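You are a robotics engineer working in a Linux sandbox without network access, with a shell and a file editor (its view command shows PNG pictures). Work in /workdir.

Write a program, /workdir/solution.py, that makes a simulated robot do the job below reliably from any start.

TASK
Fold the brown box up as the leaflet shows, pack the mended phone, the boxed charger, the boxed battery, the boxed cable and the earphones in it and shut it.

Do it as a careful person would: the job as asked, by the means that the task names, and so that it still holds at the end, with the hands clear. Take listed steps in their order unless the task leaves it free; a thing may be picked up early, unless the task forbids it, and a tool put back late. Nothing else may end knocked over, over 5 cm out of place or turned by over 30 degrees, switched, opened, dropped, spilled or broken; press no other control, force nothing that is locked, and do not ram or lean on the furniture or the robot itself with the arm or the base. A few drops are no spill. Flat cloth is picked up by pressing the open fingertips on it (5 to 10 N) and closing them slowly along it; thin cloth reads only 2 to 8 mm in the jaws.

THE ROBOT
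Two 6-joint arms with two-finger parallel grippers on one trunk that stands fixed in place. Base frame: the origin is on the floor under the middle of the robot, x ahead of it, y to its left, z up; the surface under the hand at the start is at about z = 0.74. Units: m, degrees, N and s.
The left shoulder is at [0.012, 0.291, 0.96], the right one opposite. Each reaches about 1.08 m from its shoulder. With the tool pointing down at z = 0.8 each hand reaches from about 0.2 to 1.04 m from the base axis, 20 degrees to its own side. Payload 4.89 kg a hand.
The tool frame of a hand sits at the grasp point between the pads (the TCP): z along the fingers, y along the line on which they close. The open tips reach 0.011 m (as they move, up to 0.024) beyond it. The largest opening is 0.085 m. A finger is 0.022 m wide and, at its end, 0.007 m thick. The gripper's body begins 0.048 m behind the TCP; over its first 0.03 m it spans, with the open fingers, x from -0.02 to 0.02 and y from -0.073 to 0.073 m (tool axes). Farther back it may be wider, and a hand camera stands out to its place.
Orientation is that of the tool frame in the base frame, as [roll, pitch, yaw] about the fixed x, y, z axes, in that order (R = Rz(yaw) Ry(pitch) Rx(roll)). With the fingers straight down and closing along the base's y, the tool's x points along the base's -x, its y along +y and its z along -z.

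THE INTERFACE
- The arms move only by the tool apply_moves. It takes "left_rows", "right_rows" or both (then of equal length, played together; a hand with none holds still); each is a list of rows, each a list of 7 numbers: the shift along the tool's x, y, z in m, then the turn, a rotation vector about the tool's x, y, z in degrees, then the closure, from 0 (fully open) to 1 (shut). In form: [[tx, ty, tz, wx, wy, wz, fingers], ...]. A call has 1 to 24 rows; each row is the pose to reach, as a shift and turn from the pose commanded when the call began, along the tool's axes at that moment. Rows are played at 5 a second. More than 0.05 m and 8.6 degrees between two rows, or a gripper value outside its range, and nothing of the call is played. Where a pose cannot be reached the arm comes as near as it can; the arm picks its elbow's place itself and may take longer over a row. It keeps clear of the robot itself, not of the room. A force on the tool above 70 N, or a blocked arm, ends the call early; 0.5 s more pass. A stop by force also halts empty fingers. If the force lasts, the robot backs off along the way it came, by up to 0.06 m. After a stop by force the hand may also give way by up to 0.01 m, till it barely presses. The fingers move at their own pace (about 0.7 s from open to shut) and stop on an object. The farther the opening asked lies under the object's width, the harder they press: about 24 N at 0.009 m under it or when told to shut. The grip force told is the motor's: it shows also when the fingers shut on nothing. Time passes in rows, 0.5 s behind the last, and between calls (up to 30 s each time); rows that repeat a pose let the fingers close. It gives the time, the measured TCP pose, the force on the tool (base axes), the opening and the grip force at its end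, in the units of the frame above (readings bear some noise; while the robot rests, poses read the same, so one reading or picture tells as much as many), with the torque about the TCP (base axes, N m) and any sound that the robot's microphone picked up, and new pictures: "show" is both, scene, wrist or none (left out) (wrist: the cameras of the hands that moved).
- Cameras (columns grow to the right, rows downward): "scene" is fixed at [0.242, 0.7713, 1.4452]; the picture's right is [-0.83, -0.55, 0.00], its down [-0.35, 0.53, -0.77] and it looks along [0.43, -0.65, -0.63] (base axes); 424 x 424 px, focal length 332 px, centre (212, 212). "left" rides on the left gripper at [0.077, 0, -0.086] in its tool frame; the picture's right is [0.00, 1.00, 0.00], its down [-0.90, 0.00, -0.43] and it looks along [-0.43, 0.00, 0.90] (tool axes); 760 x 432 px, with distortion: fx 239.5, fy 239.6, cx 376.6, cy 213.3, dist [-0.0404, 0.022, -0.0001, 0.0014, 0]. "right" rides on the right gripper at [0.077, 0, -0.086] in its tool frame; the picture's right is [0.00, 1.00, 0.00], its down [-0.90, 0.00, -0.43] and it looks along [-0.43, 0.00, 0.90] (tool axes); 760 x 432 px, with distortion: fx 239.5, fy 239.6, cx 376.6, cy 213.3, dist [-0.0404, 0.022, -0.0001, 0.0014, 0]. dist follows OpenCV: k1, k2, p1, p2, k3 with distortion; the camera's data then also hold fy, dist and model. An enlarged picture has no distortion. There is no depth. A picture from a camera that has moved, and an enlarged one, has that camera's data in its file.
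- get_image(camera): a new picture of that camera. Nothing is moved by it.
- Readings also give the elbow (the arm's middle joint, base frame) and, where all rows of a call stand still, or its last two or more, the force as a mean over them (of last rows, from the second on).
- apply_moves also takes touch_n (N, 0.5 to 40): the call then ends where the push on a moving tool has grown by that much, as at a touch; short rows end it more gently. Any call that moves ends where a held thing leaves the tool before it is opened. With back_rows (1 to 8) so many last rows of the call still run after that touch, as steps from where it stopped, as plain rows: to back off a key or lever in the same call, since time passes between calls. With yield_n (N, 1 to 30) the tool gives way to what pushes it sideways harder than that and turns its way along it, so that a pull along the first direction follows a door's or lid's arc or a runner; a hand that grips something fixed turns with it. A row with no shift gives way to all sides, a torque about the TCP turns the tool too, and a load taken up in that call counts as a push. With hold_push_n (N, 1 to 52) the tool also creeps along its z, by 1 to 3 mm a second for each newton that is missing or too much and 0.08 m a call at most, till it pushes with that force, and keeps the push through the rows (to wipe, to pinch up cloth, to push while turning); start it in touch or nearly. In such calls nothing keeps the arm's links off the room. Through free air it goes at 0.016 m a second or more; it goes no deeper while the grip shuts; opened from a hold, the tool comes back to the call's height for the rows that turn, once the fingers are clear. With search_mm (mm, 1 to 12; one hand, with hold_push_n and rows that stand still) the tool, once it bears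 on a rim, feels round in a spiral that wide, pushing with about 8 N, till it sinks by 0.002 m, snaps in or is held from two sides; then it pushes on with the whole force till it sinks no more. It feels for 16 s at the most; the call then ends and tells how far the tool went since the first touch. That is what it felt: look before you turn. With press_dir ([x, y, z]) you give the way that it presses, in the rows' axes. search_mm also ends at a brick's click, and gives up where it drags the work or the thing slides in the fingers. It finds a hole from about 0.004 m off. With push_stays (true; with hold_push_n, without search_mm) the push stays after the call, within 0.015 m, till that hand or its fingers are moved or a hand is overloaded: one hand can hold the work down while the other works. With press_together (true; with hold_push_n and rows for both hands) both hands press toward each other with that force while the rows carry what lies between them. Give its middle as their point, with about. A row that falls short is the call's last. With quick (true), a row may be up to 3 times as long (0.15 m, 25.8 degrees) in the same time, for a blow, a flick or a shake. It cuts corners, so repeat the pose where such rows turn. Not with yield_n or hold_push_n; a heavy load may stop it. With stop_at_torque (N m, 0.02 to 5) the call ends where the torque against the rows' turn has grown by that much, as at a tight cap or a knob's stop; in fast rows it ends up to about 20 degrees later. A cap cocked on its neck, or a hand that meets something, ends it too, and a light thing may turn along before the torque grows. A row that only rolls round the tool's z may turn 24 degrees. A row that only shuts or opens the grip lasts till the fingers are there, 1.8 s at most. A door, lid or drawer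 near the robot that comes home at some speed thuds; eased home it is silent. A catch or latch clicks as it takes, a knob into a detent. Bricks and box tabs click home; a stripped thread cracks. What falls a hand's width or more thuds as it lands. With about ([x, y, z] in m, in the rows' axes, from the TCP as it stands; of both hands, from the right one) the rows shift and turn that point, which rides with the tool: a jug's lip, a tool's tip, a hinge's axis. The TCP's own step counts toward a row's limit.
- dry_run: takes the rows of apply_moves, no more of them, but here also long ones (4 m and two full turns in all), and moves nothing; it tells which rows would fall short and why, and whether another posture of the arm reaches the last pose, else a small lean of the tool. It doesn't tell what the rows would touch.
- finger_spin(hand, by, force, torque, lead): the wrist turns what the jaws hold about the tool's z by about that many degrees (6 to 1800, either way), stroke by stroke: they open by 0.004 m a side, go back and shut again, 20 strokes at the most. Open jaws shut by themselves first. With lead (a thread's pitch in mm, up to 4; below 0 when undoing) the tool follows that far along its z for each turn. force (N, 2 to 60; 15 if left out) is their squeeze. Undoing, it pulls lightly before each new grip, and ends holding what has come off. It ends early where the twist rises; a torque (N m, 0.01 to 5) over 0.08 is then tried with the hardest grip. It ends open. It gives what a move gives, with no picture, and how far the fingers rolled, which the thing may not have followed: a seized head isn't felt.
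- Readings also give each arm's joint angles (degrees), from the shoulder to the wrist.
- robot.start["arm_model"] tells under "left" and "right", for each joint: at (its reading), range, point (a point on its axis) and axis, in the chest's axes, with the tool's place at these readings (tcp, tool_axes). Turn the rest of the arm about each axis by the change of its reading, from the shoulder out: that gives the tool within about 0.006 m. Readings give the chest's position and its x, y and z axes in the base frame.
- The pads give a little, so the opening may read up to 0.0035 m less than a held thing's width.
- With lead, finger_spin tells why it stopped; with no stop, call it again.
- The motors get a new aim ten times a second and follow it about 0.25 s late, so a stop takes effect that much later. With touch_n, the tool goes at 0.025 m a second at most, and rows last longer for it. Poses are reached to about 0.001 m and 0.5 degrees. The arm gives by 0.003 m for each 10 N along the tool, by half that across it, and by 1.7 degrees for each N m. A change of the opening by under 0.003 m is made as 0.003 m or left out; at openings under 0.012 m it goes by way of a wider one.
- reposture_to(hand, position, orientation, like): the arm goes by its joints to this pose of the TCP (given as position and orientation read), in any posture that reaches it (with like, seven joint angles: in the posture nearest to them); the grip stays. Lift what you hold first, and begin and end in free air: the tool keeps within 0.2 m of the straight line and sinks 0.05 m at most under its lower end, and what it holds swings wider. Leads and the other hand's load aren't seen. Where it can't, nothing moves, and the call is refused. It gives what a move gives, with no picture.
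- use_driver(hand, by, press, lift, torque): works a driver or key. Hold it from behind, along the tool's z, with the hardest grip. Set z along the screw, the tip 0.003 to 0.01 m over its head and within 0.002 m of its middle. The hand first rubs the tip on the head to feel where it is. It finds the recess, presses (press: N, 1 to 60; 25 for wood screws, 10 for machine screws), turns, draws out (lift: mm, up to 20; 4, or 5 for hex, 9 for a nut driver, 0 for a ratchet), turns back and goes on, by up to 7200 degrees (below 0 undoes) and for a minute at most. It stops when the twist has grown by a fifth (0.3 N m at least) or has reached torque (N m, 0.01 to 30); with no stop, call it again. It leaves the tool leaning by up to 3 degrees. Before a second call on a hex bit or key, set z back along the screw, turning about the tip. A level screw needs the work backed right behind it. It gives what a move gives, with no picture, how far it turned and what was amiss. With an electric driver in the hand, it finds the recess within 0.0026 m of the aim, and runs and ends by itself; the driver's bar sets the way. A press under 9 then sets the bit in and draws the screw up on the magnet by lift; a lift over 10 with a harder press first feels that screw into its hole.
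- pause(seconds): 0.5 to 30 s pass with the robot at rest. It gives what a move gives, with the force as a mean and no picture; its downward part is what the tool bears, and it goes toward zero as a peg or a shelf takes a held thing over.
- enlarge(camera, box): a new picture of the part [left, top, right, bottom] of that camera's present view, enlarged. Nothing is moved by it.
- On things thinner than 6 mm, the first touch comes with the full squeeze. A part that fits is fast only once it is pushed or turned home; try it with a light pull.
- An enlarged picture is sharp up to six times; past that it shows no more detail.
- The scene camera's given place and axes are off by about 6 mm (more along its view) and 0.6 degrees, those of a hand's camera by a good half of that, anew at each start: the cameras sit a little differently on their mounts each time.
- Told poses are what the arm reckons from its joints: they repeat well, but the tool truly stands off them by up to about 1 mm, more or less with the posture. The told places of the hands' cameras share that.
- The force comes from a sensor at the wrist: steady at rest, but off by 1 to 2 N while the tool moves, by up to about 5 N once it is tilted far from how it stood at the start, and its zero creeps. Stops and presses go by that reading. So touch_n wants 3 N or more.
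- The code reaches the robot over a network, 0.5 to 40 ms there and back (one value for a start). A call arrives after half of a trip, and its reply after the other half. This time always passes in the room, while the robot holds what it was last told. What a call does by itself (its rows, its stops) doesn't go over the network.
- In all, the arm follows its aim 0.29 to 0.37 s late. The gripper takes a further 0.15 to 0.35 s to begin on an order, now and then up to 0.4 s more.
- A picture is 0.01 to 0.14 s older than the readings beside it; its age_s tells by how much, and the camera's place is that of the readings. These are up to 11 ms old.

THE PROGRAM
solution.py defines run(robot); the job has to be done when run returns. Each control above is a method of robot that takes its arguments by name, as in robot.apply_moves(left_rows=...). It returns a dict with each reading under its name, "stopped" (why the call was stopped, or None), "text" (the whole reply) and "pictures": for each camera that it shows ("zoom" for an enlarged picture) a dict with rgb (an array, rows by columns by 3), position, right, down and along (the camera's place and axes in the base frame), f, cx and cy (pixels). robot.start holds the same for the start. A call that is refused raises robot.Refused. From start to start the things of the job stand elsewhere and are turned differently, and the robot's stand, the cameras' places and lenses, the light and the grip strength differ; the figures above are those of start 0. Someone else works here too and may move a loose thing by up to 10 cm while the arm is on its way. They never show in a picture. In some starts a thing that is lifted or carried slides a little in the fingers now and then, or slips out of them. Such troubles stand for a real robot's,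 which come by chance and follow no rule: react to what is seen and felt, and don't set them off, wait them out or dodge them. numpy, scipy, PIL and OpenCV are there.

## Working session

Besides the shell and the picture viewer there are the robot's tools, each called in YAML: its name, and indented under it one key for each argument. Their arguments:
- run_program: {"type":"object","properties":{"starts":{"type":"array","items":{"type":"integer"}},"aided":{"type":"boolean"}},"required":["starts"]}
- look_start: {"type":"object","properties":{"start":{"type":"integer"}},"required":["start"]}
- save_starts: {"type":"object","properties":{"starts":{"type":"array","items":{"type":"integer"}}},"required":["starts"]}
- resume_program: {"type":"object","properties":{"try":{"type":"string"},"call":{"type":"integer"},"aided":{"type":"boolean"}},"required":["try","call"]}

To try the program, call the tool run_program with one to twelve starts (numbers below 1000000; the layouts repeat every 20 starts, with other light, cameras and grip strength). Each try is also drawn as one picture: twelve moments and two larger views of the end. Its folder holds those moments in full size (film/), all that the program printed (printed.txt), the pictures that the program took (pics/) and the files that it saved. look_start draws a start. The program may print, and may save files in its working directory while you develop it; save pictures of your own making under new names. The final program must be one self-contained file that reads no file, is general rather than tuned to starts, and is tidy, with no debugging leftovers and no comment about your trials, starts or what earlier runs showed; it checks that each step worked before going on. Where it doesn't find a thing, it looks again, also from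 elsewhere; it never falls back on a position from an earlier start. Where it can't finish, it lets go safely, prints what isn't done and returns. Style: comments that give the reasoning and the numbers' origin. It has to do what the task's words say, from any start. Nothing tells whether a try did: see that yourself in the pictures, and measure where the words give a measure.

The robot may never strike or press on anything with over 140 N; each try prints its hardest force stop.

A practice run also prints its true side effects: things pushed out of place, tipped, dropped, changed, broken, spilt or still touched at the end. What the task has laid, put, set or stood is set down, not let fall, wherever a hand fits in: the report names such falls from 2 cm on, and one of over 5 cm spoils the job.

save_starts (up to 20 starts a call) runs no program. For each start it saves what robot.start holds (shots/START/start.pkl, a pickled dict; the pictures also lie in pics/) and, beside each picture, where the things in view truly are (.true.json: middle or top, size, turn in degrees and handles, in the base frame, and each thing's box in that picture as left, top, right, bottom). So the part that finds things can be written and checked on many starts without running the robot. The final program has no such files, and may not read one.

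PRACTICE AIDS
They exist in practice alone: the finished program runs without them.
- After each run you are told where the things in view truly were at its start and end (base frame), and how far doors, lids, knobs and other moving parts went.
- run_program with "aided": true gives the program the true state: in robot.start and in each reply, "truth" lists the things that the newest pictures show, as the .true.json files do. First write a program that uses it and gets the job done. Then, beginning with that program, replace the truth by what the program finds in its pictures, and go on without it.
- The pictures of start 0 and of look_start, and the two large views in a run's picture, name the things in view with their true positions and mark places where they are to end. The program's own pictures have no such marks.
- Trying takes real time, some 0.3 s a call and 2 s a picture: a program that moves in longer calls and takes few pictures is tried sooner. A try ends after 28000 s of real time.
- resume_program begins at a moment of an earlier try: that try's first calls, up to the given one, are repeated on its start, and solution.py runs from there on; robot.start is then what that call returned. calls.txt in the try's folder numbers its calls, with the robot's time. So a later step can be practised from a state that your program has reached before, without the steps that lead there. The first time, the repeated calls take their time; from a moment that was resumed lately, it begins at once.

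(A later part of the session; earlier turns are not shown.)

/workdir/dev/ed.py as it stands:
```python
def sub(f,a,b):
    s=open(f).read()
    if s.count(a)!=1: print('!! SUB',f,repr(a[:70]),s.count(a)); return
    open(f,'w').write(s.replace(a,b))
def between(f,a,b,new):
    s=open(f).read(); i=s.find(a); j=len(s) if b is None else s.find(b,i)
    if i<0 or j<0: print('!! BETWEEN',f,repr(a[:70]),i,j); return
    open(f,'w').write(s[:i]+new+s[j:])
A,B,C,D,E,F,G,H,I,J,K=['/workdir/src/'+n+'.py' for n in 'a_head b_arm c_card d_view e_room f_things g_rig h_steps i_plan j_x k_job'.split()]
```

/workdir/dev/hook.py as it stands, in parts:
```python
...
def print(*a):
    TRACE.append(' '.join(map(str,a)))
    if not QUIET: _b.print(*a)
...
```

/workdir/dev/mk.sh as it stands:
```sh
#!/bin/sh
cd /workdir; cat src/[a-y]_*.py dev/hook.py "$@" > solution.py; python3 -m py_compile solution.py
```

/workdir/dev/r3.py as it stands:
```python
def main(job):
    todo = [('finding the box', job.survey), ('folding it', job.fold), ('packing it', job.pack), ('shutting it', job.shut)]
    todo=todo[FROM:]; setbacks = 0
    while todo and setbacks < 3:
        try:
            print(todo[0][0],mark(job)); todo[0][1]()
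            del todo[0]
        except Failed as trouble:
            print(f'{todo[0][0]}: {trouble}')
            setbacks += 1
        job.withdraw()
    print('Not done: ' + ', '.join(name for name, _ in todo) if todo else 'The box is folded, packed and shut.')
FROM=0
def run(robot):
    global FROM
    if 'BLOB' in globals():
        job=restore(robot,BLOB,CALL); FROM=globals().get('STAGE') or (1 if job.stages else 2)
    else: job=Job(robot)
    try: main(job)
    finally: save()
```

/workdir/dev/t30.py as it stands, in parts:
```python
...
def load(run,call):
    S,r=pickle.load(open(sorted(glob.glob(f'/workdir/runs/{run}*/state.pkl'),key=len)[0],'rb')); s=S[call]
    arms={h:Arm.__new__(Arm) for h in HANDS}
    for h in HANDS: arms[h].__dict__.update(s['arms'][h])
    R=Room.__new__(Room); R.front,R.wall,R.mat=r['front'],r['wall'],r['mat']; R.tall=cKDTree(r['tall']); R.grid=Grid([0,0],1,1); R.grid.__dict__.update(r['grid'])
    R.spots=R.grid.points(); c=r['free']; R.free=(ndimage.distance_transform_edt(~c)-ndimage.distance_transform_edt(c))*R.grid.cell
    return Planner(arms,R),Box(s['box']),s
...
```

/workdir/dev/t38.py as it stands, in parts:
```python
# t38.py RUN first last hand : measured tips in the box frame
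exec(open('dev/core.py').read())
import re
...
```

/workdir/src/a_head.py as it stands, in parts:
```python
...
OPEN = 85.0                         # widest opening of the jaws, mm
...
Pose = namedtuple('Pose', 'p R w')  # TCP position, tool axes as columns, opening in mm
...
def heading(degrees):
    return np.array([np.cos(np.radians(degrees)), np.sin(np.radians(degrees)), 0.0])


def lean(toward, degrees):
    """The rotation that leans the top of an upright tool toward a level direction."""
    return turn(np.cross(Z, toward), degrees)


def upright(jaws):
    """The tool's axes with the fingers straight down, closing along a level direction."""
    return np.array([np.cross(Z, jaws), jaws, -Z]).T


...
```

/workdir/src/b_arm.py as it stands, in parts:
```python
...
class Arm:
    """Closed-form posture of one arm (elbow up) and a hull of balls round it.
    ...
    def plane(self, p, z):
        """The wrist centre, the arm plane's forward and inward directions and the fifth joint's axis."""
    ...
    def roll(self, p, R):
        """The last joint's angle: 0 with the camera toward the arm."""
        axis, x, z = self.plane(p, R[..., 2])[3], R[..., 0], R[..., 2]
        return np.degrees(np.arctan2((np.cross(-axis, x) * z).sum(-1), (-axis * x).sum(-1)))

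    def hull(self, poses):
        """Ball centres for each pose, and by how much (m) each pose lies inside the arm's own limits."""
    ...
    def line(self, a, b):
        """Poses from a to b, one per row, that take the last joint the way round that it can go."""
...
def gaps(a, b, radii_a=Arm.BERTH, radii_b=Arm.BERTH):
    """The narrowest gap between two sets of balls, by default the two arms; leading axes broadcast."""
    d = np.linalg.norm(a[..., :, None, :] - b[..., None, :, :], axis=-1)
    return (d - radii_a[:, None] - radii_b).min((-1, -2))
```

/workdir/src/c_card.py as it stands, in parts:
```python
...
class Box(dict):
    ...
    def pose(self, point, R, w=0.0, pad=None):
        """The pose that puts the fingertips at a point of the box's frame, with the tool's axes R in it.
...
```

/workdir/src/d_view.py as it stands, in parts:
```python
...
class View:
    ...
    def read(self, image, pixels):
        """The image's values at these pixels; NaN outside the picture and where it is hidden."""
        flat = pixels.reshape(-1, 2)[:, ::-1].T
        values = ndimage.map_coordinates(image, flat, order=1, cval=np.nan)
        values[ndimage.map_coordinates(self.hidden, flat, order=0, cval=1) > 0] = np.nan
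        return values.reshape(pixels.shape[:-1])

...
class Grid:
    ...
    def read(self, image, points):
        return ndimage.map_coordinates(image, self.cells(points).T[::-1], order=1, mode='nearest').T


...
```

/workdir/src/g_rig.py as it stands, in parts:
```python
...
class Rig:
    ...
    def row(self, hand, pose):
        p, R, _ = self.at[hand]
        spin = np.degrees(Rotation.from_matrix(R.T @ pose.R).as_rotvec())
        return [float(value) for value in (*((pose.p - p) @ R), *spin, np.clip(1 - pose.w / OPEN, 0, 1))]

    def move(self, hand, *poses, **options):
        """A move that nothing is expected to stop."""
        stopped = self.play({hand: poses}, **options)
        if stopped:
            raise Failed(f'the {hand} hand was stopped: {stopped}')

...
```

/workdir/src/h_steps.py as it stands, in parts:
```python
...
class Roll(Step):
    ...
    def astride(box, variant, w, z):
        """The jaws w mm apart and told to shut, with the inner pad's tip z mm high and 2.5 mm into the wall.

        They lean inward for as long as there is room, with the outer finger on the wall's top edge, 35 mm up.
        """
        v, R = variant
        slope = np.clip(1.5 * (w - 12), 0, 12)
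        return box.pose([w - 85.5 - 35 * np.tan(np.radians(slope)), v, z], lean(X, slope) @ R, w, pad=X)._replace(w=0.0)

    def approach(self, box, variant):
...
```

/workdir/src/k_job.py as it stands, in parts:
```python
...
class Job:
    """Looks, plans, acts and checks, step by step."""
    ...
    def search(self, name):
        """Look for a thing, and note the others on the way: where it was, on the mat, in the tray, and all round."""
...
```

```bash
cd /workdir && python3 - <<'E'
exec(open('/workdir/dev/ed.py').read())
sub(H,'''"""The jaws w mm apart and told to shut, with the inner pad's tip z mm high and 2.5 mm into the wall.''','''"""The jaws w mm apart and told to squeeze in full, the inner pad's tip z mm high and 2.5 mm into the wall.''')
sub(H,"""        return box.pose([w - 85.5 - 35 * np.tan(np.radians(slope)), v, z], lean(X, slope) @ R, w, pad=X)._replace(w=0.0)
""","""        pose = box.pose([w - 85.5 - 35 * np.tan(np.radians(slope)), v, z], lean(X, slope) @ R, w, pad=X)
        return pose._replace(w=max(w - 15, 0.0))
""")
E
for s in 1 2 3 7 9 14 17; do echo "== $s"; sed -n '/^shutting it/,$p' runs/077_start$s/trace.txt | cut -c1-150; done; dev/mk.sh dev/r3.py
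```

```text
== 1
shutting it #520
   TEXT left hand out of reach, approached as far as the arm can: row 1 (row 1: the arm would meet the robot's body; short by 0.018 m and 6.0 degrees)
   SHORT#525 l n6 F3 j[34.1, 46.1, 0.0, 92.1, 122.6, 154.4, -81.7]
1325   after l err=[2.3, -1.5],0.3 iw=92/84 bw=40/40 l=19/19 lw=59/59 rw=58/59
1372   after l err=[2.9, -1.2],0.4 iw=92/84 bw=87/85 l=65/66 f=92/102 lw=97/88 rw=87/93
1396   after l err=[2.7, -1.4],0.4 iw=92/84 bw=92/90 l=88/91 f=92/102 lw=90/88 rw=89/93
The box is folded, packed and shut.
== 2
shutting it #428
1049   after l err=[-1.1, -1.8],-0.1 wt=87/94 bw=40/39 l=9/10 lbe=93/86 lw=58/59 rw=55/59
1092   after l err=[-0.5, -1.8],0.1 wt=87/94 bw=91/90 l=66/66 f=92/102 lw=88/88 rw=17/97
1126   after l err=[-0.9, -1.4],0.2 wt=87/94 bw=90/90 l=89/91 f=92/102 lw=90/88 rw=88/97
The box is folded, packed and shut.
== 3
shutting it #381
932   after l err=[0.2, 2.3],0.3 bw=44/44 l=6/6 lw=59/59 rw=60/59
973   after l err=[1.1, 1.7],0.3 bw=91/90 l=61/62 f=92/101 lw=91/88 rw=88/101
1003   after l err=[0.9, 1.9],0.2 bw=92/90 l=88/91 f=92/101 lw=90/88 rw=89/101
The box is folded, packed and shut.
== 7
shutting it #455
1254   after l err=[2.9, 0.8],-0.2 bw=41/42 l=16/15 lw=61/59 rw=101/59
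   TEXT left hand out of reach, approached as far as the arm can: row 7 (row 7: the arm would meet the robot's body; short by 0.005 m and 2.0 degrees)
   SHORT#480 l n33 F3 j[35.4, 41.5, 0.0, 141.5, 217.6, 152.9, -141.9]
   TEXT left hand out of reach, approached as far as the arm can: row 4 (row 4: the arm would meet the robot's body; short by 0.034 m and 0.0 degrees)
   SHORT#482 l n56 F3 j[35.3, 14.8, 0.0, 142.3, 191.8, 152.9, -142.1]
   TEXT left hand out of reach, approached as far as the arm can: row 1 (row 1: the arm would meet the robot's body; short by 0.034 m and 0.0 degrees)
   SHORT#484 l n51 F3 j[35.3, 14.8, 0.0, 142.3, 191.8, 152.9, -142.1]
   TEXT left hand out of reach, approached as far as the arm can: row 1 (row 1: the arm would meet the robot's body; short by 0.034 m and 0.0 degrees)
   SHORT#486 l n48 F3 j[35.3, 14.8, 0.0, 142.3, 191.8, 152.9, -142.1]
   TEXT left hand out of reach, approached as far as the arm can: row 1 (row 1: the arm would meet the robot's body; short by 0.034 m and 0.0 degrees)
   SHORT#488 l n48 F3 j[35.3, 14.8, 0.0, 142.3, 191.8, 152.9, -142.1]
   TEXT left hand out of reach, approached as far as the arm can: row 1 (row 1: the arm would meet the robot's body; short by 0.034 m and 0.0 degrees)
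   SHORT#490 l n53 F3 j[35.3, 14.8, 0.0, 142.3, 191.8, 152.9, -142.1]
   TEXT left hand out of reach, approached as far as the arm can: row 1 (row 1: the arm would meet the robot's body; short by 0.034 m and 0.0 degrees)
   SHORT#492 l n51 F3 j[35.3, 14.8, 0.0, 142.3, 191.8, 152.9, -142.1]
   TEXT left hand out of reach, approached as far as the arm can: row 1 (row 1: the arm would meet the robot's body; short by 0.034 m and 0.0 degrees)
   SHORT#494 l n49 F3 j[35.3, 14.8, 0.0, 142.3, 191.8, 152.9, -142.1]
   TEXT left hand out of reach, approached as far as the arm can: row 1 (row 1: the arm would meet the robot's body; short by 0.034 m and 0.0 degrees)
   SHORT#496 l n60 F3 j[35.3, 14.8, 0.0, 142.3, 191.8, 152.9, -142.1]
   TEXT left hand out of reach, approached as far as the arm can: row 1 (row 1: the arm would meet the robot's body; short by 0.034 m and 0.0 degrees)
   SHORT#498 l n48 F3 j[35.3, 14.8, 0.0, 142.3, 191.8, 152.9, -142.1]
   TEXT left hand out of reach, approached as far as the arm can: row 1 (row 1: the arm would meet the robot's body; short by 0.034 m and 0.0 degrees)
   SHORT#500 l n56 F3 j[35.3, 14.8, 0.0, 142.3, 191.8, 152.9, -142.1]
   TEXT left hand out of reach, approached as far as the arm can: row 2 (row 2: the arm would meet the robot's body; short by 0.015 m and 2.0 degrees)
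   SHORT#502 l n4 F2 j[37.2, 25.5, 0.0, 142.6, 200.3, 155.1, -144.3]
   TEXT left hand out of reach, approached as far as the arm can: row 2 (row 2: the arm would meet the robot's body; short by 0.003 m and 0.0 degrees)
   SHORT#504 l n55 F3 j[37.2, 14.8, 0.0, 141.8, 188.9, 155.1, -144.4]
   TEXT left hand out of reach, approached as far as the arm can: row 1 (row 1: the arm would meet the robot's body; short by 0.032 m and 0.0 degrees)
   SHORT#506 l n54 F3 j[37.2, 14.8, 0.0, 141.8, 188.9, 155.1, -144.4]
   TEXT left hand out of reach, approached as far as the arm can: row 1 (row 1: the arm would meet the robot's body; short by 0.032 m and 0.0 degrees)
   SHORT#508 l n58 F3 j[37.2, 14.8, 0.0, 141.8, 188.9, 155.1, -144.4]
   TEXT left hand out of reach, approached as far as the arm can: row 1 (row 1: the arm would meet the robot's body; short by 0.029 m and 7.0 degrees)
   SHORT#511 l n5 F3 j[37.2, 14.8, 0.0, 141.8, 188.9, 155.1, -144.4]
   TEXT left hand out of reach, approached as far as the arm can: row 1 (row 1: the arm would meet the robot's body; short by 0.035 m and 6.0 degrees)
   SHORT#513 l n5 F3 j[37.2, 14.8, 0.0, 141.8, 188.9, 155.1, -144.4]
1336   after l err=[2.9, 0.8],-0.2 bw=90/65 l=64/64 f=92/101 lw=88/95 rw=90/87
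   stop 1357.6 stopped in row 15 (left hand): the arm was blocked (arm near the robot
1373   after l err=[2.6, 1.2],0.1 bw=91/90 l=89/90 f=92/100 lw=88/95 rw=90/88
The box is folded, packed and shut.
== 9
shutting it #392
975   after l err=[-0.7, -0.2],0.1 wt=98/90 bw=44/44 l=3/3 lw=107/58 rw=60/59
1018   after l err=[-0.3, -1.4],0.2 wt=98/90 bw=91/90 l=61/62 f=92/101 lw=89/88 rw=87/96
1050   after l err=[-0.8, -0.9],0.1 wt=98/90 bw=92/90 l=88/91 f=92/100 lw=90/88 rw=89/96
The box is folded, packed and shut.
== 14
shutting it #367
915   after l err=[0.0, 0.3],0.2 bw=36/36 l=13/13 lw=67/59 rw=58/59
957   after l err=[1.3, -0.6],0.3 bw=90/90 l=63/63 f=92/102 lw=87/87 rw=87/95
987   after l err=[0.0, -0.3],0.2 bw=91/90 l=88/92 f=92/102 lw=90/88 rw=88/95
The box is folded, packed and shut.
== 17
shutting it #406
1018   after l err=[-0.2, -0.5],-0.0 wt=98/86 bw=45/43 l=12/14 f=106/98 lw=60/59 rw=50/60
1060   after l err=[-0.3, -1.1],-0.0 wt=98/86 bw=90/90 l=60/60 f=92/98 lw=86/87 rw=87/97
1090   after l err=[-0.6, -0.4],0.3 wt=98/86 bw=91/90 l=88/91 f=92/98 lw=90/88 rw=89/97
The box is folded, packed and shut.
```

```bash
cd /workdir && cat src/b_arm.py && sed -n 1,73p src/i_plan.py && sed -n 125,235p src/i_plan.py
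```

```text
# ---------------------------------------------------------------------------------------------- arms

class Arm:
    """Closed-form posture of one arm (elbow up) and a hull of balls round it.

    The robot keeps clear of itself but not of the room, and its wrist stands out 0.19 m sideways from
    the tool, so poses are checked against this hull before they are used.
    """
    UPPER, FORE, WRIST, TOOL, OFFSET = 0.425, 0.392, 0.1, 0.242, 0.134   # from robot.start['arm_model']
    RADII = np.array([.056] * 4 + [.058] * 2 + [.042] * 6 + [.043] * 7 + [.042, .028]
                     + [.022] * 2 + [.017] * 2 + [.010] * 2 + [.009] * 2)
    # Between the two arms the robot itself insists on more room than that; the extra was sounded with dry_run.
    BERTH = RADII + np.repeat([.03, .012, .014, .006, 0], [4, 8, 7, 4, 6])
    LINKS, FOREARM, HAND, ALL_BUT_TIPS = slice(0, 16), slice(6, 13), slice(19, None), slice(0, -4)

    def __init__(self, start, name):
        self.base = np.array(start['chest position']) + start['arm_model'][name]['point'][0]
        self.inward = -1.0 if name == 'left' else 1.0

    def plane(self, p, z):
        """The wrist centre, the arm plane's forward and inward directions and the fifth joint's axis."""
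        wrist = p - self.TOOL * z
        d = wrist - self.base
        far = np.maximum(np.hypot(d[..., 0], d[..., 1]), self.OFFSET)
        swing = np.arctan2(d[..., 1], d[..., 0]) - self.inward * np.arcsin(self.OFFSET / far)
        ahead = np.stack([np.cos(swing), np.sin(swing), 0 * swing], -1)
        left = np.cross(Z, ahead)
        return wrist, ahead, self.inward * left, unit(np.cross(z, left))

    def roll(self, p, R):
        """The last joint's angle: 0 with the camera toward the arm."""
        axis, x, z = self.plane(p, R[..., 2])[3], R[..., 0], R[..., 2]
        return np.degrees(np.arctan2((np.cross(-axis, x) * z).sum(-1), (-axis * x).sum(-1)))

    def hull(self, poses):
        """Ball centres for each pose, and by how much (m) each pose lies inside the arm's own limits."""
        p, R = np.array([q.p for q in poses]), np.array([q.R for q in poses])
        half = np.array([[q.w / 2000] for q in poses])
        y, z = R[..., 1], R[..., 2]
        wrist, ahead, inward, axis = self.plane(p, z)
        d = wrist - self.WRIST * axis - self.base
        out, up = (d * ahead).sum(-1), d[:, 2]
        span = np.hypot(out, up)
        rise = np.arctan2(up, out) + np.arccos(np.clip(
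            (self.UPPER ** 2 + span ** 2 - self.FORE ** 2) / (2 * self.UPPER * span), -1, 1))
        elbow = self.base + self.UPPER * (np.cos(rise)[:, None] * ahead + np.sin(rise)[:, None] * Z)
        end = self.base + out[:, None] * ahead + up[:, None] * Z
        balls = [self.base + k * (elbow - self.base) + 0.138 * inward for k in (0.4, 0.6, 0.8, 1.0)]
        balls += [elbow + k * inward for k in (0.027, 0.085)]
        balls += [elbow + k * (end - elbow) + 0.007 * inward for k in np.arange(1, 7) / 7]
        balls += [end + k * inward for k in (-0.013, 0.035, 0.085, 0.134)]
        balls += [wrist - 0.05 * axis, wrist - 0.015 * z, wrist + 0.06 * z, p - 0.095 * z]
        balls += [p + R @ CAMERA - 0.006 * z]
        tip = p + z * [[tip_length(q.w) / 1000] for q in poses]
        for back, wide in ((0.088, 0.028 + half / 2), (0.058, 0.016 + half), (0.03, 0.004 + half), (0.009, 0.002 + half)):
            balls += [tip - back * z + wide * y, tip - back * z - wide * y]
        balls = np.stack(balls, 1)
        own = gaps(balls[:, self.HAND], balls[:, self.FOREARM], self.RADII[self.HAND], self.RADII[self.FOREARM])
        # The elbow stays 15 degrees short of straight and the last joint 10 degrees short of its stops.
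        return balls, np.min([0.81 - span, span - 0.2, (165 - abs(self.roll(p, R))) / 1000, own], 0)

    def line(self, a, b):
        """Poses from a to b, one per row, that take the last joint the way round that it can go."""
        rolls = self.roll(a.p, a.R), self.roll(b.p, b.R)
        count = 1
        while True:
            k = np.arange(count + 1)[:, None] / count
            p, z = a.p + k * (b.p - a.p), unit(a.R[:, 2] + k * (b.R[:, 2] - a.R[:, 2]))
            axis, roll = self.plane(p, z)[3], np.radians(rolls[0] + k * (rolls[1] - rolls[0]))
            x = -axis * np.cos(roll) - np.cross(z, axis) * np.sin(roll)
            R = np.stack([x, np.cross(z, x), z], -1)
            if np.linalg.norm(p[1] - p[0]) <= 0.04 and max(map(angle_between, R, R[1:])) <= 7.5:
                return [Pose(pi, Ri, b.w) for pi, Ri in zip(p[1:], R[1:])]
            count += 1 + count // 8


def gaps(a, b, radii_a=Arm.BERTH, radii_b=Arm.BERTH):
    """The narrowest gap between two sets of balls, by default the two arms; leading axes broadcast."""
    d = np.linalg.norm(a[..., :, None, :] - b[..., None, :, :], axis=-1)
    return (d - radii_a[:, None] - radii_b).min((-1, -2))


# ---------------------------------------------------------------------------------------------- planning

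Plan = namedtuple('Plan', 'score hand variant pin')   # pin: the other hand's spot and tool axes in the box's frame
Transfer = namedtuple('Transfer', 'score hand hold spare tilt slot')
ENOUGH = 0.03   # gaps wider than this are all equally good, m
SPARE = 0.008   # the gap that a new place for the box should leave, since the box gets there to about 5 mm
SHUN = 0.01     # how much narrower a gap is put up with so as not to repeat a failure, m

PIN_AXES = [(slope, lean(heading(way), slope) @ upright(heading(way + spin)))
            for slope in (25, 38, 50) for way in range(0, 360, 45) for spin in (90, -90, 0, 180)]

# Three cartons lie in a row along the front wall, the phone and the fourth carton along the back wall, with room for
# the fingers between the rows. Slots are (u, v, turn), each with what it costs the things that follow.
PHONE_SLOTS = {(46, v, spin): 0 for v in (-38, 38) for spin in (90, 270)}
CARTON_SLOTS = {**{(-18, v, spin): 0 if spin % 180 else 0.01 for v in (-65, 0, 65) for spin in (0, 90, 180, 270)},
                **{(u, v, spin): 0.006 for u in (42, 48) for v in (-50, -44, 44, 50) for spin in (0, 90, 180, 270)}}
CARRY = 0.066   # things are carried 2 cm over the walls


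def pinning(box, pin, z=CARD + 4):
    (u, v), R = pin
    return box.pose([u, v, z], R)


class Planner:
    """Chooses hands, tool attitudes, routes and places for the box that keep clear of everything."""

    def __init__(self, arms, room):
        self.arms, self.room, self.pins = arms, room, {}
        self.random = np.random.default_rng(0)

    def check(self, hand, poses, clutter=True):
        """The hulls, and each pose's margin to the arm's limits and the room; below zero is of no use."""
        balls, margin = self.arms[hand].hull(poses)
        return balls, np.minimum(margin, self.room.gap(balls, clutter))

    def follow(self, hand, poses, clutter=True):
        """The same for poses to be gone through without letting go: one margin for all."""
        balls, margin = self.check(hand, poses, clutter)
        rolls = self.arms[hand].roll(np.array([q.p for q in poses]), np.array([q.R for q in poses]))
        return balls, margin.min() if len(poses) < 2 or abs(np.diff(rolls)).max() < 170 else -1.0

    @staticmethod
    def standing(*boxes):
        """A function that tells how far points are from the card that stands up."""
        tree = cKDTree(np.vstack([*(box.skin() for box in boxes), [0, 0, -1]]))
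        return lambda points: np.minimum(tree.query(points, distance_upper_bound=0.15)[0], 0.15) - CARD / 2000

    def card_gap(self, balls, *boxes, part=slice(None)):
        return (self.standing(*boxes)(balls[..., part, :]) - Arm.RADII[part]).min(-1)

    def pin_choices(self, step, box):
        """The pinning poses that clear the card all through a step, with their leans. They hold wherever the box is."""
        key = (step.name, tuple(round(box[name] / 20) for name in PANELS))
        if key not in self.pins:
            pins = [(slope, (spot, R)) for slope, R in PIN_AXES for spot in step.spots]
            balls = self.arms['left'].hull([pinning(box, pin) for _, pin in pins])[0]
            gap = self.card_gap(balls, box, *map(box.but, [*step.passing, step.result]), part=Arm.HAND)
            self.pins[key] = [(slope, pin) for (slope, pin), fits in zip(pins, gap > 0.006) if fits]
        return self.pins[key]

    def pins_in_reach(self, step, box, hand, pinned):
        """Those of them that this hand can take: the pins, their costs, hulls and margins. Staying put costs least."""
        choices = list(self.pin_choices(step, box))
        if pinned and pinned[0] == hand and any(
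                spot == pinned[1][0] and R is pinned[1][1] for _, (spot, R) in choices):
            choices.append((-5, pinned[1]))
        hulls, margins = self.check(hand, [pinning(box, pin) for _, pin in choices])
        margins = np.minimum(margins, self.check(hand, [pinning(box, pin, 75) for _, pin in choices])[1])
        fits = np.flatnonzero((margins > 0) & (self.room.depth(hulls[:, -1]) > 0.02))
        return ([choices[k][1] for k in fits], np.array([0.00025 * (choices[k][0] - 25) for k in fits]),
                hulls[fits], margins[fits])

    def route(self, hand, a, b, others, box, load=None, effort=600):
        """Poses from a to b that keep clear of the room, the other arm and the box, or None.

        load: points of a held thing, in the tool's frame. It is taken round the lid rather than high over it.
        effort: how many random steps to try where no plain way is free.
        """
        arm, card = self.arms[hand], self.standing(box)

        def spare(poses):
            """The hand's balls, and how much more room each pose has than is wanted, for each kind of obstacle."""
            balls, own = arm.hull(poses)
            found = [gaps(balls, others) - 0.002, own, self.room.gap(balls) - 0.01, (card(balls) - Arm.RADII).min(1) - 0.012]
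            if load is not None:
                found.append(card(np.array([q.p + load @ q.R.T for q in poses])).min(1) - 0.012)
            return balls[:, Arm.HAND], np.array(found).T

        def clear(*stops):
            """The path through these stops if it is free. It may be as tight as its ends are, but only near them."""
            path = [pose._replace(w=b.w) for one, two in zip(stops, stops[1:]) if one is not two
                    for pose in arm.line(one, two)]
            balls, found = spare(path)
            away = np.linalg.norm(balls[:, None] - ends, axis=-1).max(-1)
            return path if (found >= np.minimum((tight - 0.004 + 0.08 * away[..., None]).min(1), 0)).all() else None

        ends, tight = spare([a._replace(w=b.w), b])
        if tight[1, 0] < -0.008:
            return None
        ways = [(vias, height) for vias in ([], [self.rest(hand, box)])
                for height in (0, TABLE + 0.14, TABLE + 0.2, TABLE + 0.27)]
        if load is not None:
            line = arm.line(a, b)
            half = line[len(line) // 2]
            ways[1:1] = [([half._replace(p=half.p + far * heading(way))], 0)
                         for far in (0.05, 0.1, 0.16) for way in range(0, 360, 45)]
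        for vias, height in ways:
            path = clear(a, *[raised(q, height - q.p[2]) if q.p[2] < height else q for q in [a, *vias, b]], b)
            if path:
                return path
        return self.feel_way(a, b, clear, effort)

    def feel_way(self, a, b, clear, effort):
        """Branch out from both ends in random steps, until one branch is in sight of one from the other end."""
        trees = [[a]], [[b]]
        for k in range(effort):
            branch, across = (tree[self.random.integers(len(tree))] for tree in (trees[k % 2], trees[1 - k % 2]))
            p, R, w = branch[-1]
            stop = Pose(p + self.random.normal([0, 0, 0.02], 0.05),
                        cv2.Rodrigues(self.random.normal(0, [0.15, 0.15, 0.4]))[0] @ R, w)
            if stop.R[2, 2] < -0.55 and stop.p[2] < TABLE + 0.45 and clear(branch[-1], stop):
                trees[k % 2].append(branch + [stop])
                if clear(stop, across[-1]):
                    stops = (branch + [stop] + across[::-1])[::(-1) ** k]
                    for inner in range(len(stops) - 2, 0, -1):
                        if clear(stops[inner - 1], stops[inner + 1]):
                            del stops[inner]
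                    return clear(*stops)
        return None

    def transfer(self, thing, things, box, waiting, held=None):
        """The best hand, hold and slot for packing a thing, or None.

        things: all the others; waiting: each arm's hull at rest; held: the hand and hold, if it is picked up already.
        """
        prices = PHONE_SLOTS if thing.size[0] > 100 else CARTON_SLOTS
        slots = [slot for slot in prices
                 if all(other.distance(thing.put(box, slot).sole()).min() > 0.004 for other in things)]

        def margins(hand, poses):
            """For coming straight down to each pose. The gaps round the fingers are small, and count threefold."""
            balls, margin = self.check(hand, [raised(pose, up) for pose in poses for up in (0, 0.013, 0.026, 0.04, CARRY)],
                                       clutter=False)
            near = [(other.distance(balls[:, Arm.HAND]) - Arm.RADII[Arm.HAND]).min(1) for other in things]
            margin = np.min([margin, gaps(balls, waiting[OTHER[hand]]),
                             3 * np.min([self.card_gap(balls, box), *near], 0) - 0.004], 0)
            return np.minimum(margin.reshape(len(poses), -1).min(1), 0.02)

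        holds = [(across, flip, slope, clear) for across in (1, 0) if thing.size[across] < 60 for flip in (1, -1)
                 for slope in (0, 12, -12, 24, -24, 34, -34, 44, -44) for clear in (4, thing.size[2] - 10)]
        best = None
        for hand, hold in [held] if held else itertools.product(HANDS, holds):
            # Next to the wall the arm may need the hand tilted a little, though the pads then sit askew.
            takes = [(spare, tilt) for spare in (20, 12) for tilt in ((0, 5, -5, 9, -9) if hold[3] == 4 else (0,))]
            room = margins(hand, [thing.gripped(hold, *take) for take in takes]) if not held else np.full(len(takes), 0.02)
            costs = np.array([0.0005 * (20 - spare) + 0.0012 * abs(tilt) for spare, tilt in takes])
            k = np.argmax(np.where(room > 0, room - costs, -1))
            if room[k] <= 0 or not slots:
                continue
            start, ends = thing.gripped(hold, 0), [thing.put(box, slot).gripped(hold, 8) for slot in slots]
            for slot, end, placing in zip(slots, ends, margins(hand, ends)):
                twist = abs(self.arms[hand].roll(*end[:2]) - self.arms[hand].roll(*start[:2]))
                score = (min(room[k], placing) + 0.2 * (room[k] + placing) - costs[k] - 0.0005 * hold[3]
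                         - 0.0002 * abs(hold[2]) + 0.004 * hold[0] - twist / 60000 - prices[slot])
                if placing > 0 and (best is None or score > best.score):
                    best = Transfer(score, hand, hold, *takes[k], slot)
        return best

    def rest(self, hand, box, others=None):
        """Where a hand waits: high, drawn in and away from the box; and from these hulls of the other arm."""
        arm = self.arms[hand]
        places = [(far, way) for far in ((0.4,) if others is None else (0.4, 0.32))
                  for way in -arm.inward * np.arange(-40, 41 if others is None else 71, 10)]
        poses = [Pose(arm.base + far * heading(way) + Z * 0.08, upright(heading(way + 90)), OPEN) for far, way in places]
        balls, margins = self.check(hand, poses)
        scores = [min(np.linalg.norm((pose.p - box.world([40, 0, 0]))[:2]), 0.4) - abs(way - 20 * arm.inward) / 5000
                  for pose, (_, way) in zip(poses, places)] + 10 * np.minimum(margins, ENOUGH)
        if others is not None:
            scores += 4 * np.minimum(gaps(balls[:, None], others).min(1), 0.08)
        return poses[np.argmax(scores)]

    def viewpoints(self, hand, others, box, eye, target, points, roll, leeway, taken=()):
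        """Camera poses near eye that look at the target: first those that show most points, at about that roll,
```

```bash
cd /workdir && grep -c "robot's body" runs/07[4-7]_start*/trace.txt; grep -h "TEXT" runs/07[4-7]_start*/trace.txt | sed 's/.*(row [0-9]*: //; s/; short.*//' | sort | uniq -c
```

```text
runs/074_start1/trace.txt:0
runs/074_start10/trace.txt:0
runs/074_start13/trace.txt:0
runs/074_start18/trace.txt:0
runs/074_start4/trace.txt:0
runs/074_start6/trace.txt:0
runs/074_start7/trace.txt:0
runs/074_start8/trace.txt:0
runs/076_start1/trace.txt:0
runs/076_start13/trace.txt:0
runs/076_start8/trace.txt:0
runs/077_start1/trace.txt:1
runs/077_start11/trace.txt:0
runs/077_start14/trace.txt:0
runs/077_start17/trace.txt:0
runs/077_start18/trace.txt:0
runs/077_start2/trace.txt:0
runs/077_start3/trace.txt:0
runs/077_start5/trace.txt:0
runs/077_start7/trace.txt:17
runs/077_start9/trace.txt:0
     10 the arm would meet the other arm
     18 the arm would meet the robot's body
```

```bash
cd /workdir && grep -l dry_run dev/*.py; sed -n 235,262p src/i_plan.py; cat > dev/e19.py <<'E'
def run(robot):
    import re
    job=Job(robot); rig=job.rig; rng=np.random.default_rng(1); out=[]
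    # other arm well away
    rig.move('right',*rig.arms['right'].line(rig.at['right'],Pose(np.array([0.25,-0.7,1.1]),upright(heading(30)),OPEN)),rest=2)
    h='left'; arm=rig.arms[h]; n=0
    while n<500:
        p=arm.base*[1,1,0]+rng.uniform(0.15,0.75)*heading(rng.uniform(-60,30))+Z*rng.uniform(0.76,1.15)
        R=lean(heading(rng.uniform(0,360)),rng.uniform(35,72))@upright(heading(rng.uniform(0,360)))
        b=Pose(p,R,OPEN); path=arm.line(rig.at[h],b)
        balls,m=arm.hull(path)
        if m.min()<0 or gaps(balls,rig.balls('right')).min()<0.02: continue
        path=[path[i] for i in np.unique(np.linspace(0,len(path)-1,24).round().astype(int))]
        n+=1
        try: r=robot.dry_run(left_rows=[rig.row(h,q) for q in path])
        except robot.Refused as e: out.append((None,str(e))); continue
        out.append(([tuple(q) for q in path],r['text']))
    pickle.dump((out,arm.__dict__),open('dry.pkl','wb'))
E
dev/mk.sh dev/e19.py
```

```text
        """Camera poses near eye that look at the target: first those that show most points, at about that roll,
        and that lie 0.1 m or more from the places already taken.
        """
        arm = self.arms[hand]
        home = unit((arm.base - eye) * [1, 1, 0])
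        asides = [home * k for k in (0, 0.06, 0.13, 0.22, 0.32)] + [np.cross(Z, home) * k for k in (-0.07, 0.07)]
        asides += [aside + 0.12 * Z for aside in asides[::2]]
        options = [(aside, aimed(eye + aside, target, heading(way))) for aside in asides for way in range(0, 360, 30)]
        balls, margins = self.check(hand, [pose for _, pose in options])
        margins = np.min([margins, gaps(balls, others) + 0.008, self.card_gap(balls, box)], 0)
        scored = []
        for (aside, pose), margin in zip(options, margins):
            if margin > 0.012:
                lens = pose.p + pose.R @ CAMERA
                rays = unit(points - lens)
                x, y, z = (rays @ pose.R @ CAMERA_AXES).T
                # The picture's limits and the open fingers in it, as slopes off the camera's axis.
                shown = (abs(x) < 1.4 * z) & (y > -0.83 * z) & (y < np.where(abs(x) < 0.3 * z, 0.55, 0.12) * z)
                ahead = rays @ (others - lens).T
                beside = np.sum((others - lens) ** 2, 1) - ahead ** 2
                shown &= ~((beside < Arm.RADII ** 2) & (ahead > 0)).any(1)
                cost = 1.5 * np.linalg.norm(aside) + abs(arm.roll(pose.p, pose.R) - roll) / leeway
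                cost += sum(10 * max(0, 0.1 - np.linalg.norm(lens - place)) for place in taken)
                scored.append((shown.mean() - cost, pose))
        return [pose for _, pose in sorted(scored, key=lambda entry: -entry[0])]

    def pressing(self, step, box):
        """The hand and the tool's axes, in the box's frame, for pressing the lid home."""
```

run_program:
  starts: [0]
  aided: true

```text
start 0: the program crashed; ended at 2 s after 1 calls; force stops 0; side effects: none; picture: runs/086_start0/film.png
truly, at the start (base frame, m): brown box middle [0.643, 0.075, 0.741], turned -108.0 degrees; mended phone middle [0.765, -0.308, 0.754], turned 103.0 degrees; brown box inside top [0.645, 0.075, 0.743], turned -108.0 degrees; boxed charger middle [0.681, -0.349, 0.758], turned 96.0 degrees; boxed battery middle [0.662, -0.245, 0.754], turned 105.0 degrees; boxed cable middle [0.593, -0.365, 0.755], turned 102.0 degrees; earphones middle [0.574, -0.262, 0.755], turned 94.0 degrees; brown box front wall middle [0.544, 0.108, 0.741], turned to -0.0 degrees (shut 90.0, open 0.0); brown box wall top middle [0.52, 0.116, 0.741], turned to -0.0 degrees (shut 90.0, open 0.0); brown box inner wall middle [0.495, 0.124, 0.741], turned to -0.0 degrees (shut 90.0, open 0.0); brown box right front ear middle [0.5, -0.019, 0.741], turned to -0.0 degrees (shut 90.0, open 0.0); brown box left front ear middle [0.584, 0.236, 0.741], turned to -0.0 degrees (shut 90.0, open 0.0); brown box right side middle [0.601, -0.052, 0.741], turned to 0.0 degrees (shut 90.0, open 0.0); brown box left side middle [0.685, 0.203, 0.741], turned to 0.0 degrees (shut 90.0, open 0.0); brown box back wall middle [0.742, 0.043, 0.741], turned to -0.0 degrees (shut 90.0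, open 0.0); brown box right back ear middle [0.7, -0.084, 0.741], turned to 0.0 degrees (shut 90.0, open 0.0)
truly, at the end (base frame, m): brown box middle [0.643, 0.075, 0.741], turned -108.0 degrees; mended phone middle [0.765, -0.308, 0.754], turned 103.0 degrees; brown box inside top [0.645, 0.075, 0.743], turned -108.0 degrees; boxed charger middle [0.681, -0.349, 0.758], turned 96.0 degrees; boxed battery middle [0.662, -0.245, 0.754], turned 105.0 degrees; boxed cable middle [0.593, -0.365, 0.755], turned 102.0 degrees; earphones middle [0.574, -0.262, 0.755], turned 94.0 degrees; brown box front wall middle [0.544, 0.108, 0.741], turned to -0.0 degrees (shut 90.0, open 0.0); brown box wall top middle [0.52, 0.116, 0.741], turned to -0.0 degrees (shut 90.0, open 0.0); brown box inner wall middle [0.495, 0.124, 0.741], turned to -0.0 degrees (shut 90.0, open 0.0); brown box right front ear middle [0.5, -0.019, 0.741], turned to -0.0 degrees (shut 90.0, open 0.0); brown box left front ear middle [0.584, 0.236, 0.741], turned to -0.0 degrees (shut 90.0, open 0.0); brown box right side middle [0.601, -0.052, 0.741], turned to 0.0 degrees (shut 90.0, open 0.0); brown box left side middle [0.685, 0.203, 0.741], turned to 0.0 degrees (shut 90.0, open 0.0); brown box back wall middle [0.742, 0.043, 0.741], turned to -0.0 degrees (shut 90.0, open 0.0); brown box right back ear middle [0.7, -0.084, 0.741], turned to 0.0 degrees (shut 90.0, open 0.0)
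truly, parts that move: brown box front wall turns from 90 (shut) to 0 (open) degrees: -0 at the start, -0 to -0 on the way, -0 at the end; brown box wall top turns from 90 (shut) to 0 (open) degrees: -0 at the start, -0 to -0 on the way, -0 at the end; brown box inner wall turns from 90 (shut) to 0 (open) degrees: -0 at the start, -0 to -0 on the way, -0 at the end; brown box right front ear turns from 90 (shut) to 0 (open) degrees: -0 at the start, -0 to -0 on the way, -0 at the end; brown box left front ear turns from 90 (shut) to 0 (open) degrees: -0 at the start, -0 to -0 on the way, -0 at the end; brown box right side turns from 90 (shut) to 0 (open) degrees: 0 at the start, 0 to 0 on the way, 0 at the end; brown box left side turns from 90 (shut) to 0 (open) degrees: 0 at the start, 0 to 0 on the way, 0 at the end; brown box back wall turns from 90 (shut) to 0 (open) degrees: -0 at the start, -0 to -0 on the way, -0 at the end
Traceback (most recent call last):
  File "solution.py", line 2382, in run
    rig.move('right',*rig.arms['right'].line(rig.at['right'],Pose(np.array([0.25,-0.7,1.1]),upright(heading(30)),OPEN)),rest=2)
    ~~~~~~~~^^^^^^^^^^^^^^^^^^^^^^^^^^^^^^^^^^^^^^^^^^^^^^^^^^^^^^^^^^^^^^^^^^^^^^^^^^^^^^^^^^^^^^^^^^^^^^^^^^^^^^^^^^^^^^^^^^^
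  File "solution.py", line 937, in move
    raise Failed(f'the {hand} hand was stopped: {stopped}')
<run_path>.Failed: the right hand was stopped: stopped in row 6 (right hand): the arm was blocked; the commanded pose is now the measured one
```

```bash
cd /workdir && sed -i "/rig.move('right'/d" dev/e19.py && dev/mk.sh dev/e19.py
```

```text
(no output)
```

run_program:
  starts: [0]
  aided: true

```text
start 0: the program ran to its end; ended at 18 s after 500 calls; force stops 0; side effects: none; picture: runs/087_start0/film.png
truly, at the start (base frame, m): brown box middle [0.643, 0.075, 0.741], turned -108.0 degrees; mended phone middle [0.765, -0.308, 0.754], turned 103.0 degrees; brown box inside top [0.645, 0.075, 0.743], turned -108.0 degrees; boxed charger middle [0.681, -0.349, 0.758], turned 96.0 degrees; boxed battery middle [0.662, -0.245, 0.754], turned 105.0 degrees; boxed cable middle [0.593, -0.365, 0.755], turned 102.0 degrees; earphones middle [0.574, -0.262, 0.755], turned 94.0 degrees; brown box front wall middle [0.544, 0.108, 0.741], turned to -0.0 degrees (shut 90.0, open 0.0); brown box wall top middle [0.52, 0.116, 0.741], turned to -0.0 degrees (shut 90.0, open 0.0); brown box inner wall middle [0.495, 0.124, 0.741], turned to -0.0 degrees (shut 90.0, open 0.0); brown box right front ear middle [0.5, -0.019, 0.741], turned to -0.0 degrees (shut 90.0, open 0.0); brown box left front ear middle [0.584, 0.236, 0.741], turned to -0.0 degrees (shut 90.0, open 0.0); brown box right side middle [0.601, -0.052, 0.741], turned to 0.0 degrees (shut 90.0, open 0.0); brown box left side middle [0.685, 0.203, 0.741], turned to 0.0 degrees (shut 90.0, open 0.0); brown box back wall middle [0.742, 0.043, 0.741], turned to -0.0 degrees (shut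 90.0, open 0.0); brown box right back ear middle [0.7, -0.084, 0.741], turned to 0.0 degrees (shut 90.0, open 0.0)
truly, at the end (base frame, m): brown box middle [0.643, 0.075, 0.741], turned -108.0 degrees; mended phone middle [0.765, -0.308, 0.754], turned 103.0 degrees; brown box inside top [0.645, 0.075, 0.743], turned -108.0 degrees; boxed charger middle [0.681, -0.349, 0.758], turned 96.0 degrees; boxed battery middle [0.662, -0.245, 0.754], turned 105.0 degrees; boxed cable middle [0.593, -0.365, 0.755], turned 102.0 degrees; earphones middle [0.574, -0.262, 0.755], turned 94.0 degrees; brown box front wall middle [0.544, 0.108, 0.741], turned to -0.0 degrees (shut 90.0, open 0.0); brown box wall top middle [0.52, 0.116, 0.741], turned to -0.0 degrees (shut 90.0, open 0.0); brown box inner wall middle [0.495, 0.124, 0.741], turned to -0.0 degrees (shut 90.0, open 0.0); brown box right front ear middle [0.5, -0.019, 0.741], turned to -0.0 degrees (shut 90.0, open 0.0); brown box left front ear middle [0.584, 0.236, 0.741], turned to -0.0 degrees (shut 90.0, open 0.0); brown box right side middle [0.601, -0.052, 0.741], turned to 0.0 degrees (shut 90.0, open 0.0); brown box left side middle [0.685, 0.203, 0.741], turned to 0.0 degrees (shut 90.0, open 0.0); brown box back wall middle [0.742, 0.043, 0.741], turned to -0.0 degrees (shut 90.0, open 0.0); brown box right back ear middle [0.7, -0.084, 0.741], turned to 0.0 degrees (shut 90.0, open 0.0)
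truly, parts that move: brown box front wall turns from 90 (shut) to 0 (open) degrees: -0 at the start, -0 to -0 on the way, -0 at the end; brown box wall top turns from 90 (shut) to 0 (open) degrees: -0 at the start, -0 to -0 on the way, -0 at the end; brown box inner wall turns from 90 (shut) to 0 (open) degrees: -0 at the start, -0 to -0 on the way, -0 at the end; brown box right front ear turns from 90 (shut) to 0 (open) degrees: -0 at the start, -0 to -0 on the way, -0 at the end; brown box left front ear turns from 90 (shut) to 0 (open) degrees: -0 at the start, -0 to -0 on the way, -0 at the end; brown box right side turns from 90 (shut) to 0 (open) degrees: 0 at the start, 0 to 0 on the way, 0 at the end; brown box left side turns from 90 (shut) to 0 (open) degrees: 0 at the start, 0 to 0 on the way, 0 at the end; brown box back wall turns from 90 (shut) to 0 (open) degrees: -0 at the start, -0 to -0 on the way, -0 at the end
```

```bash
cd /workdir && cat dev/core.py | head -5; cat > dev/t40.py <<'E'
exec(open('dev/core.py').read())
import re,collections
out,d=pickle.load(open('runs/087_start0/dry.pkl','rb')); arm=Arm.__new__(Arm); arm.__dict__.update(d)
print(collections.Counter(re.sub(r'[\d.]+','N',t)[:130] for p,t in out).most_common(6))
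good=[];bad=[]
for path,t in out:
    if path is None: continue
    path=[Pose(*q) for q in path]; m=re.search(r'row (\d+): ([^;]*);',t)
    k=int(m.group(1))-1 if m else len(path)
    good+=path[:k]
    if m: bad.append((path[k],m.group(2)))
def feat(q):
    w,a,i,ax=arm.plane(q.p,q.R[:,2]); b,m=arm.hull([q]); b=b[0]
    j5=90-np.degrees(np.arcsin(q.R[:,2]@i)); sp=np.linalg.norm(b[13]-arm.base)
    return j5,arm.roll(q.p,q.R),sp,m[0],np.hypot(*b[:,:2].T)[6:].min(),q.p[2]
np.set_printoptions(precision=3,suppress=True,linewidth=150)
for q,why in sorted(bad,key=lambda e:(e[1],feat(e[0])[0])): print(np.array(feat(q)),why)
F=np.array([feat(q) for q in good]); print(len(F),F.min(0),F.max(0))
for lo in range(130,165,5): print(lo,np.histogram(F[(F[:,0]>=lo)&(F[:,0]<lo+5),1],np.arange(-180,181,30))[0])
E
python3 dev/t40.py
```

```text
import os,glob,pickle,json,time,sys
from PIL import Image
for f in sorted(glob.glob('/workdir/src/[a-y]_*.py')): exec(compile(open(f).read(),f,'exec'))
np.set_printoptions(precision=4,suppress=True,linewidth=200)
def start(s): return pickle.load(open(f'/workdir/shots/{s}/start.pkl','rb'))
[('every row is in reach', 447), ('left hand would fall short: row N (row N: joint N at its end (N is at the shoulder); short by N m and N degrees; another posture o', 10), ("left hand would fall short: row N, N, N, N, N (row N: the arm would meet the robot's body; short by N m and N degrees; no clear po", 7), ('left hand would fall short: row N, N (row N: joint N at its end (N is at the shoulder); short by N m and N degrees; another postur', 6), ("left hand would fall short: row N (row N: the arm would meet the robot's body; short by N m and N degrees; no clear posture reache", 5), ('left hand would fall short: row N, N, N (row N: joint N at its end (N is at the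 shoulder); short by N m and N degrees; another pos', 3)]
[  24.276 -124.205    0.263    0.041    0.307    1.118] joint 6 at its end (1 is at the shoulder)
[  27.645 -129.376    0.268    0.036    0.373    0.989] joint 6 at its end (1 is at the shoulder)
[  29.121 -119.96     0.321    0.045    0.29     1.096] joint 6 at its end (1 is at the shoulder)
[  44.184 -132.324    0.568    0.033    0.538    1.068] joint 6 at its end (1 is at the shoulder)
[  52.066 -145.999    0.364    0.019    0.388    0.996] joint 6 at its end (1 is at the shoulder)
[  53.274 -121.103    0.668    0.044    0.765    0.814] joint 6 at its end (1 is at the shoulder)
[  54.377 -155.266    0.505    0.01     0.4      1.145] joint 6 at its end (1 is at the shoulder)
[  55.718 -126.504    0.607    0.038    0.529    1.128] joint 6 at its end (1 is at the shoulder)
[  56.156 -135.88     0.27     0.029    0.366    0.931] joint 6 at its end (1 is at the shoulder)
[  56.853 -136.571    0.392    0.028    0.332    1.068] joint 6 at its end (1 is at the shoulder)
[  58.931 -125.191    0.453    0.04     0.563    0.897] joint 6 at its end (1 is at the shoulder)
[  65.331 -158.157    0.742    0.007    0.671    0.848] joint 6 at its end (1 is at the shoulder)
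[  70.449 -136.322    0.728    0.029    0.665    1.12 ] joint 6 at its end (1 is at the shoulder)
[ 80.171 164.61    0.726   0.      0.518   0.802] joint 6 at its end (1 is at the shoulder)
[  82.284 -159.86     0.643    0.005    0.591    0.987] joint 6 at its end (1 is at the shoulder)
[ 92.14  151.473   0.72    0.014   0.434   0.828] joint 6 at its end (1 is at the shoulder)
[  99.814 -146.941    0.452    0.018    0.484    0.952] joint 6 at its end (1 is at the shoulder)
[111.355 159.027   0.788   0.006   0.536   0.875] joint 6 at its end (1 is at the shoulder)
[ 115.686 -162.563    0.412    0.002    0.462    0.971] joint 6 at its end (1 is at the shoulder)
[124.934 151.088   0.308   0.014   0.33    0.875] joint 6 at its end (1 is at the shoulder)
[127.035 147.618   0.55    0.017   0.418   1.07 ] joint 6 at its end (1 is at the shoulder)
[134.448 131.453   0.679   0.034   0.356   1.12 ] joint 6 at its end (1 is at the shoulder)
[ 140.988 -164.821    0.61     0.       0.542    1.121] joint 6 at its end (1 is at the shoulder)
[147.592 108.276   0.384   0.027   0.124   1.003] joint 6 at its end (1 is at the shoulder)
[144.906  80.182   0.549   0.021   0.215   0.84 ] the arm would meet the other arm
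[  42.118 -127.525    0.339    0.037    0.247    1.098] the arm would meet the robot's body
[44.376 63.994  0.233  0.03   0.285  1.004] the arm would meet the robot's body
[ 46.176 -95.841   0.351   0.069   0.251   1.128] the arm would meet the robot's body
[  46.274 -116.397    0.245    0.043    0.283    1.086] the arm would meet the robot's body
[47.149 67.097  0.263  0.061  0.273  1.076] the arm would meet the robot's body
[48.774 -0.682  0.231  0.028  0.244  0.96 ] the arm would meet the robot's body
[  50.79  -112.887    0.347    0.052    0.175    1.081] the arm would meet the robot's body
[  58.053 -108.908    0.315    0.056    0.261    1.062] the arm would meet the robot's body
[ 60.355 -61.66    0.25    0.048   0.307   0.971] the arm would meet the robot's body
[ 61.727 160.438   0.265   0.005   0.349   0.938] the arm would meet the robot's body
[62.023 63.932  0.257  0.054  0.3    0.986] the arm would meet the robot's body
[63.377 92.575  0.31   0.072  0.264  1.078] the arm would meet the robot's body
[  64.342 -144.137    0.255    0.021    0.41     0.863] the arm would meet the robot's body
[65.656 45.138  0.25   0.047  0.297  0.923] the arm would meet the robot's body
[  71.892 -158.027    0.381    0.007    0.336    1.058] the arm would meet the robot's body
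[ 73.097 103.945   0.295   0.061   0.37    0.938] the arm would meet the robot's body
[73.303 -6.182  0.231  0.029  0.273  0.904] the arm would meet the robot's body
[ 75.199 -99.096   0.246   0.044   0.282   0.882] the arm would meet the robot's body
[ 75.402 -28.588   0.309   0.107   0.247   0.984] the arm would meet the robot's body
[76.036 17.543  0.342  0.128  0.326  1.017] the arm would meet the robot's body
[  80.65  -135.11     0.289    0.03     0.477    0.818] the arm would meet the robot's body
[83.964 86.965  0.313  0.078  0.396  0.928] the arm would meet the robot's body
[ 137.389 -161.331    0.261    0.004    0.445    0.962] the arm would meet the robot's body
[147.076 124.755   0.671   0.024   0.567   1.069] the arm would meet the robot's body
[147.943 -48.67    0.502   0.022   0.509   0.986] the arm would meet the robot's body
[149.789 106.455   0.427   0.023   0.584   0.814] the arm would meet the robot's body
[150.3   117.046   0.698   0.019   0.46    1.135] the arm would meet the robot's body
[150.85  -37.641   0.362   0.02    0.318   1.099] the arm would meet the robot's body
8320 [  19.61  -164.179    0.204    0.001    0.099    0.761] [161.146 163.529   0.809   0.165   0.78    1.149]
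130 [ 2 22 11  5  7 24  9 14 23 14  8  1]
135 [10 12  4  4  7 14  5 11 21 12  1  0]
140 [ 2  4  3  2  2  6  3  3 13  9  1  0]
145 [1 3 1 1 1 4 5 0 1 4 0 0]
150 [1 0 2 0 0 3 0 0 0 0 0 0]
155 [0 0 0 0 0 2 0 0 0 0 0 0]
160 [0 0 0 0 0 1 0 0 0 0 0 0]
```

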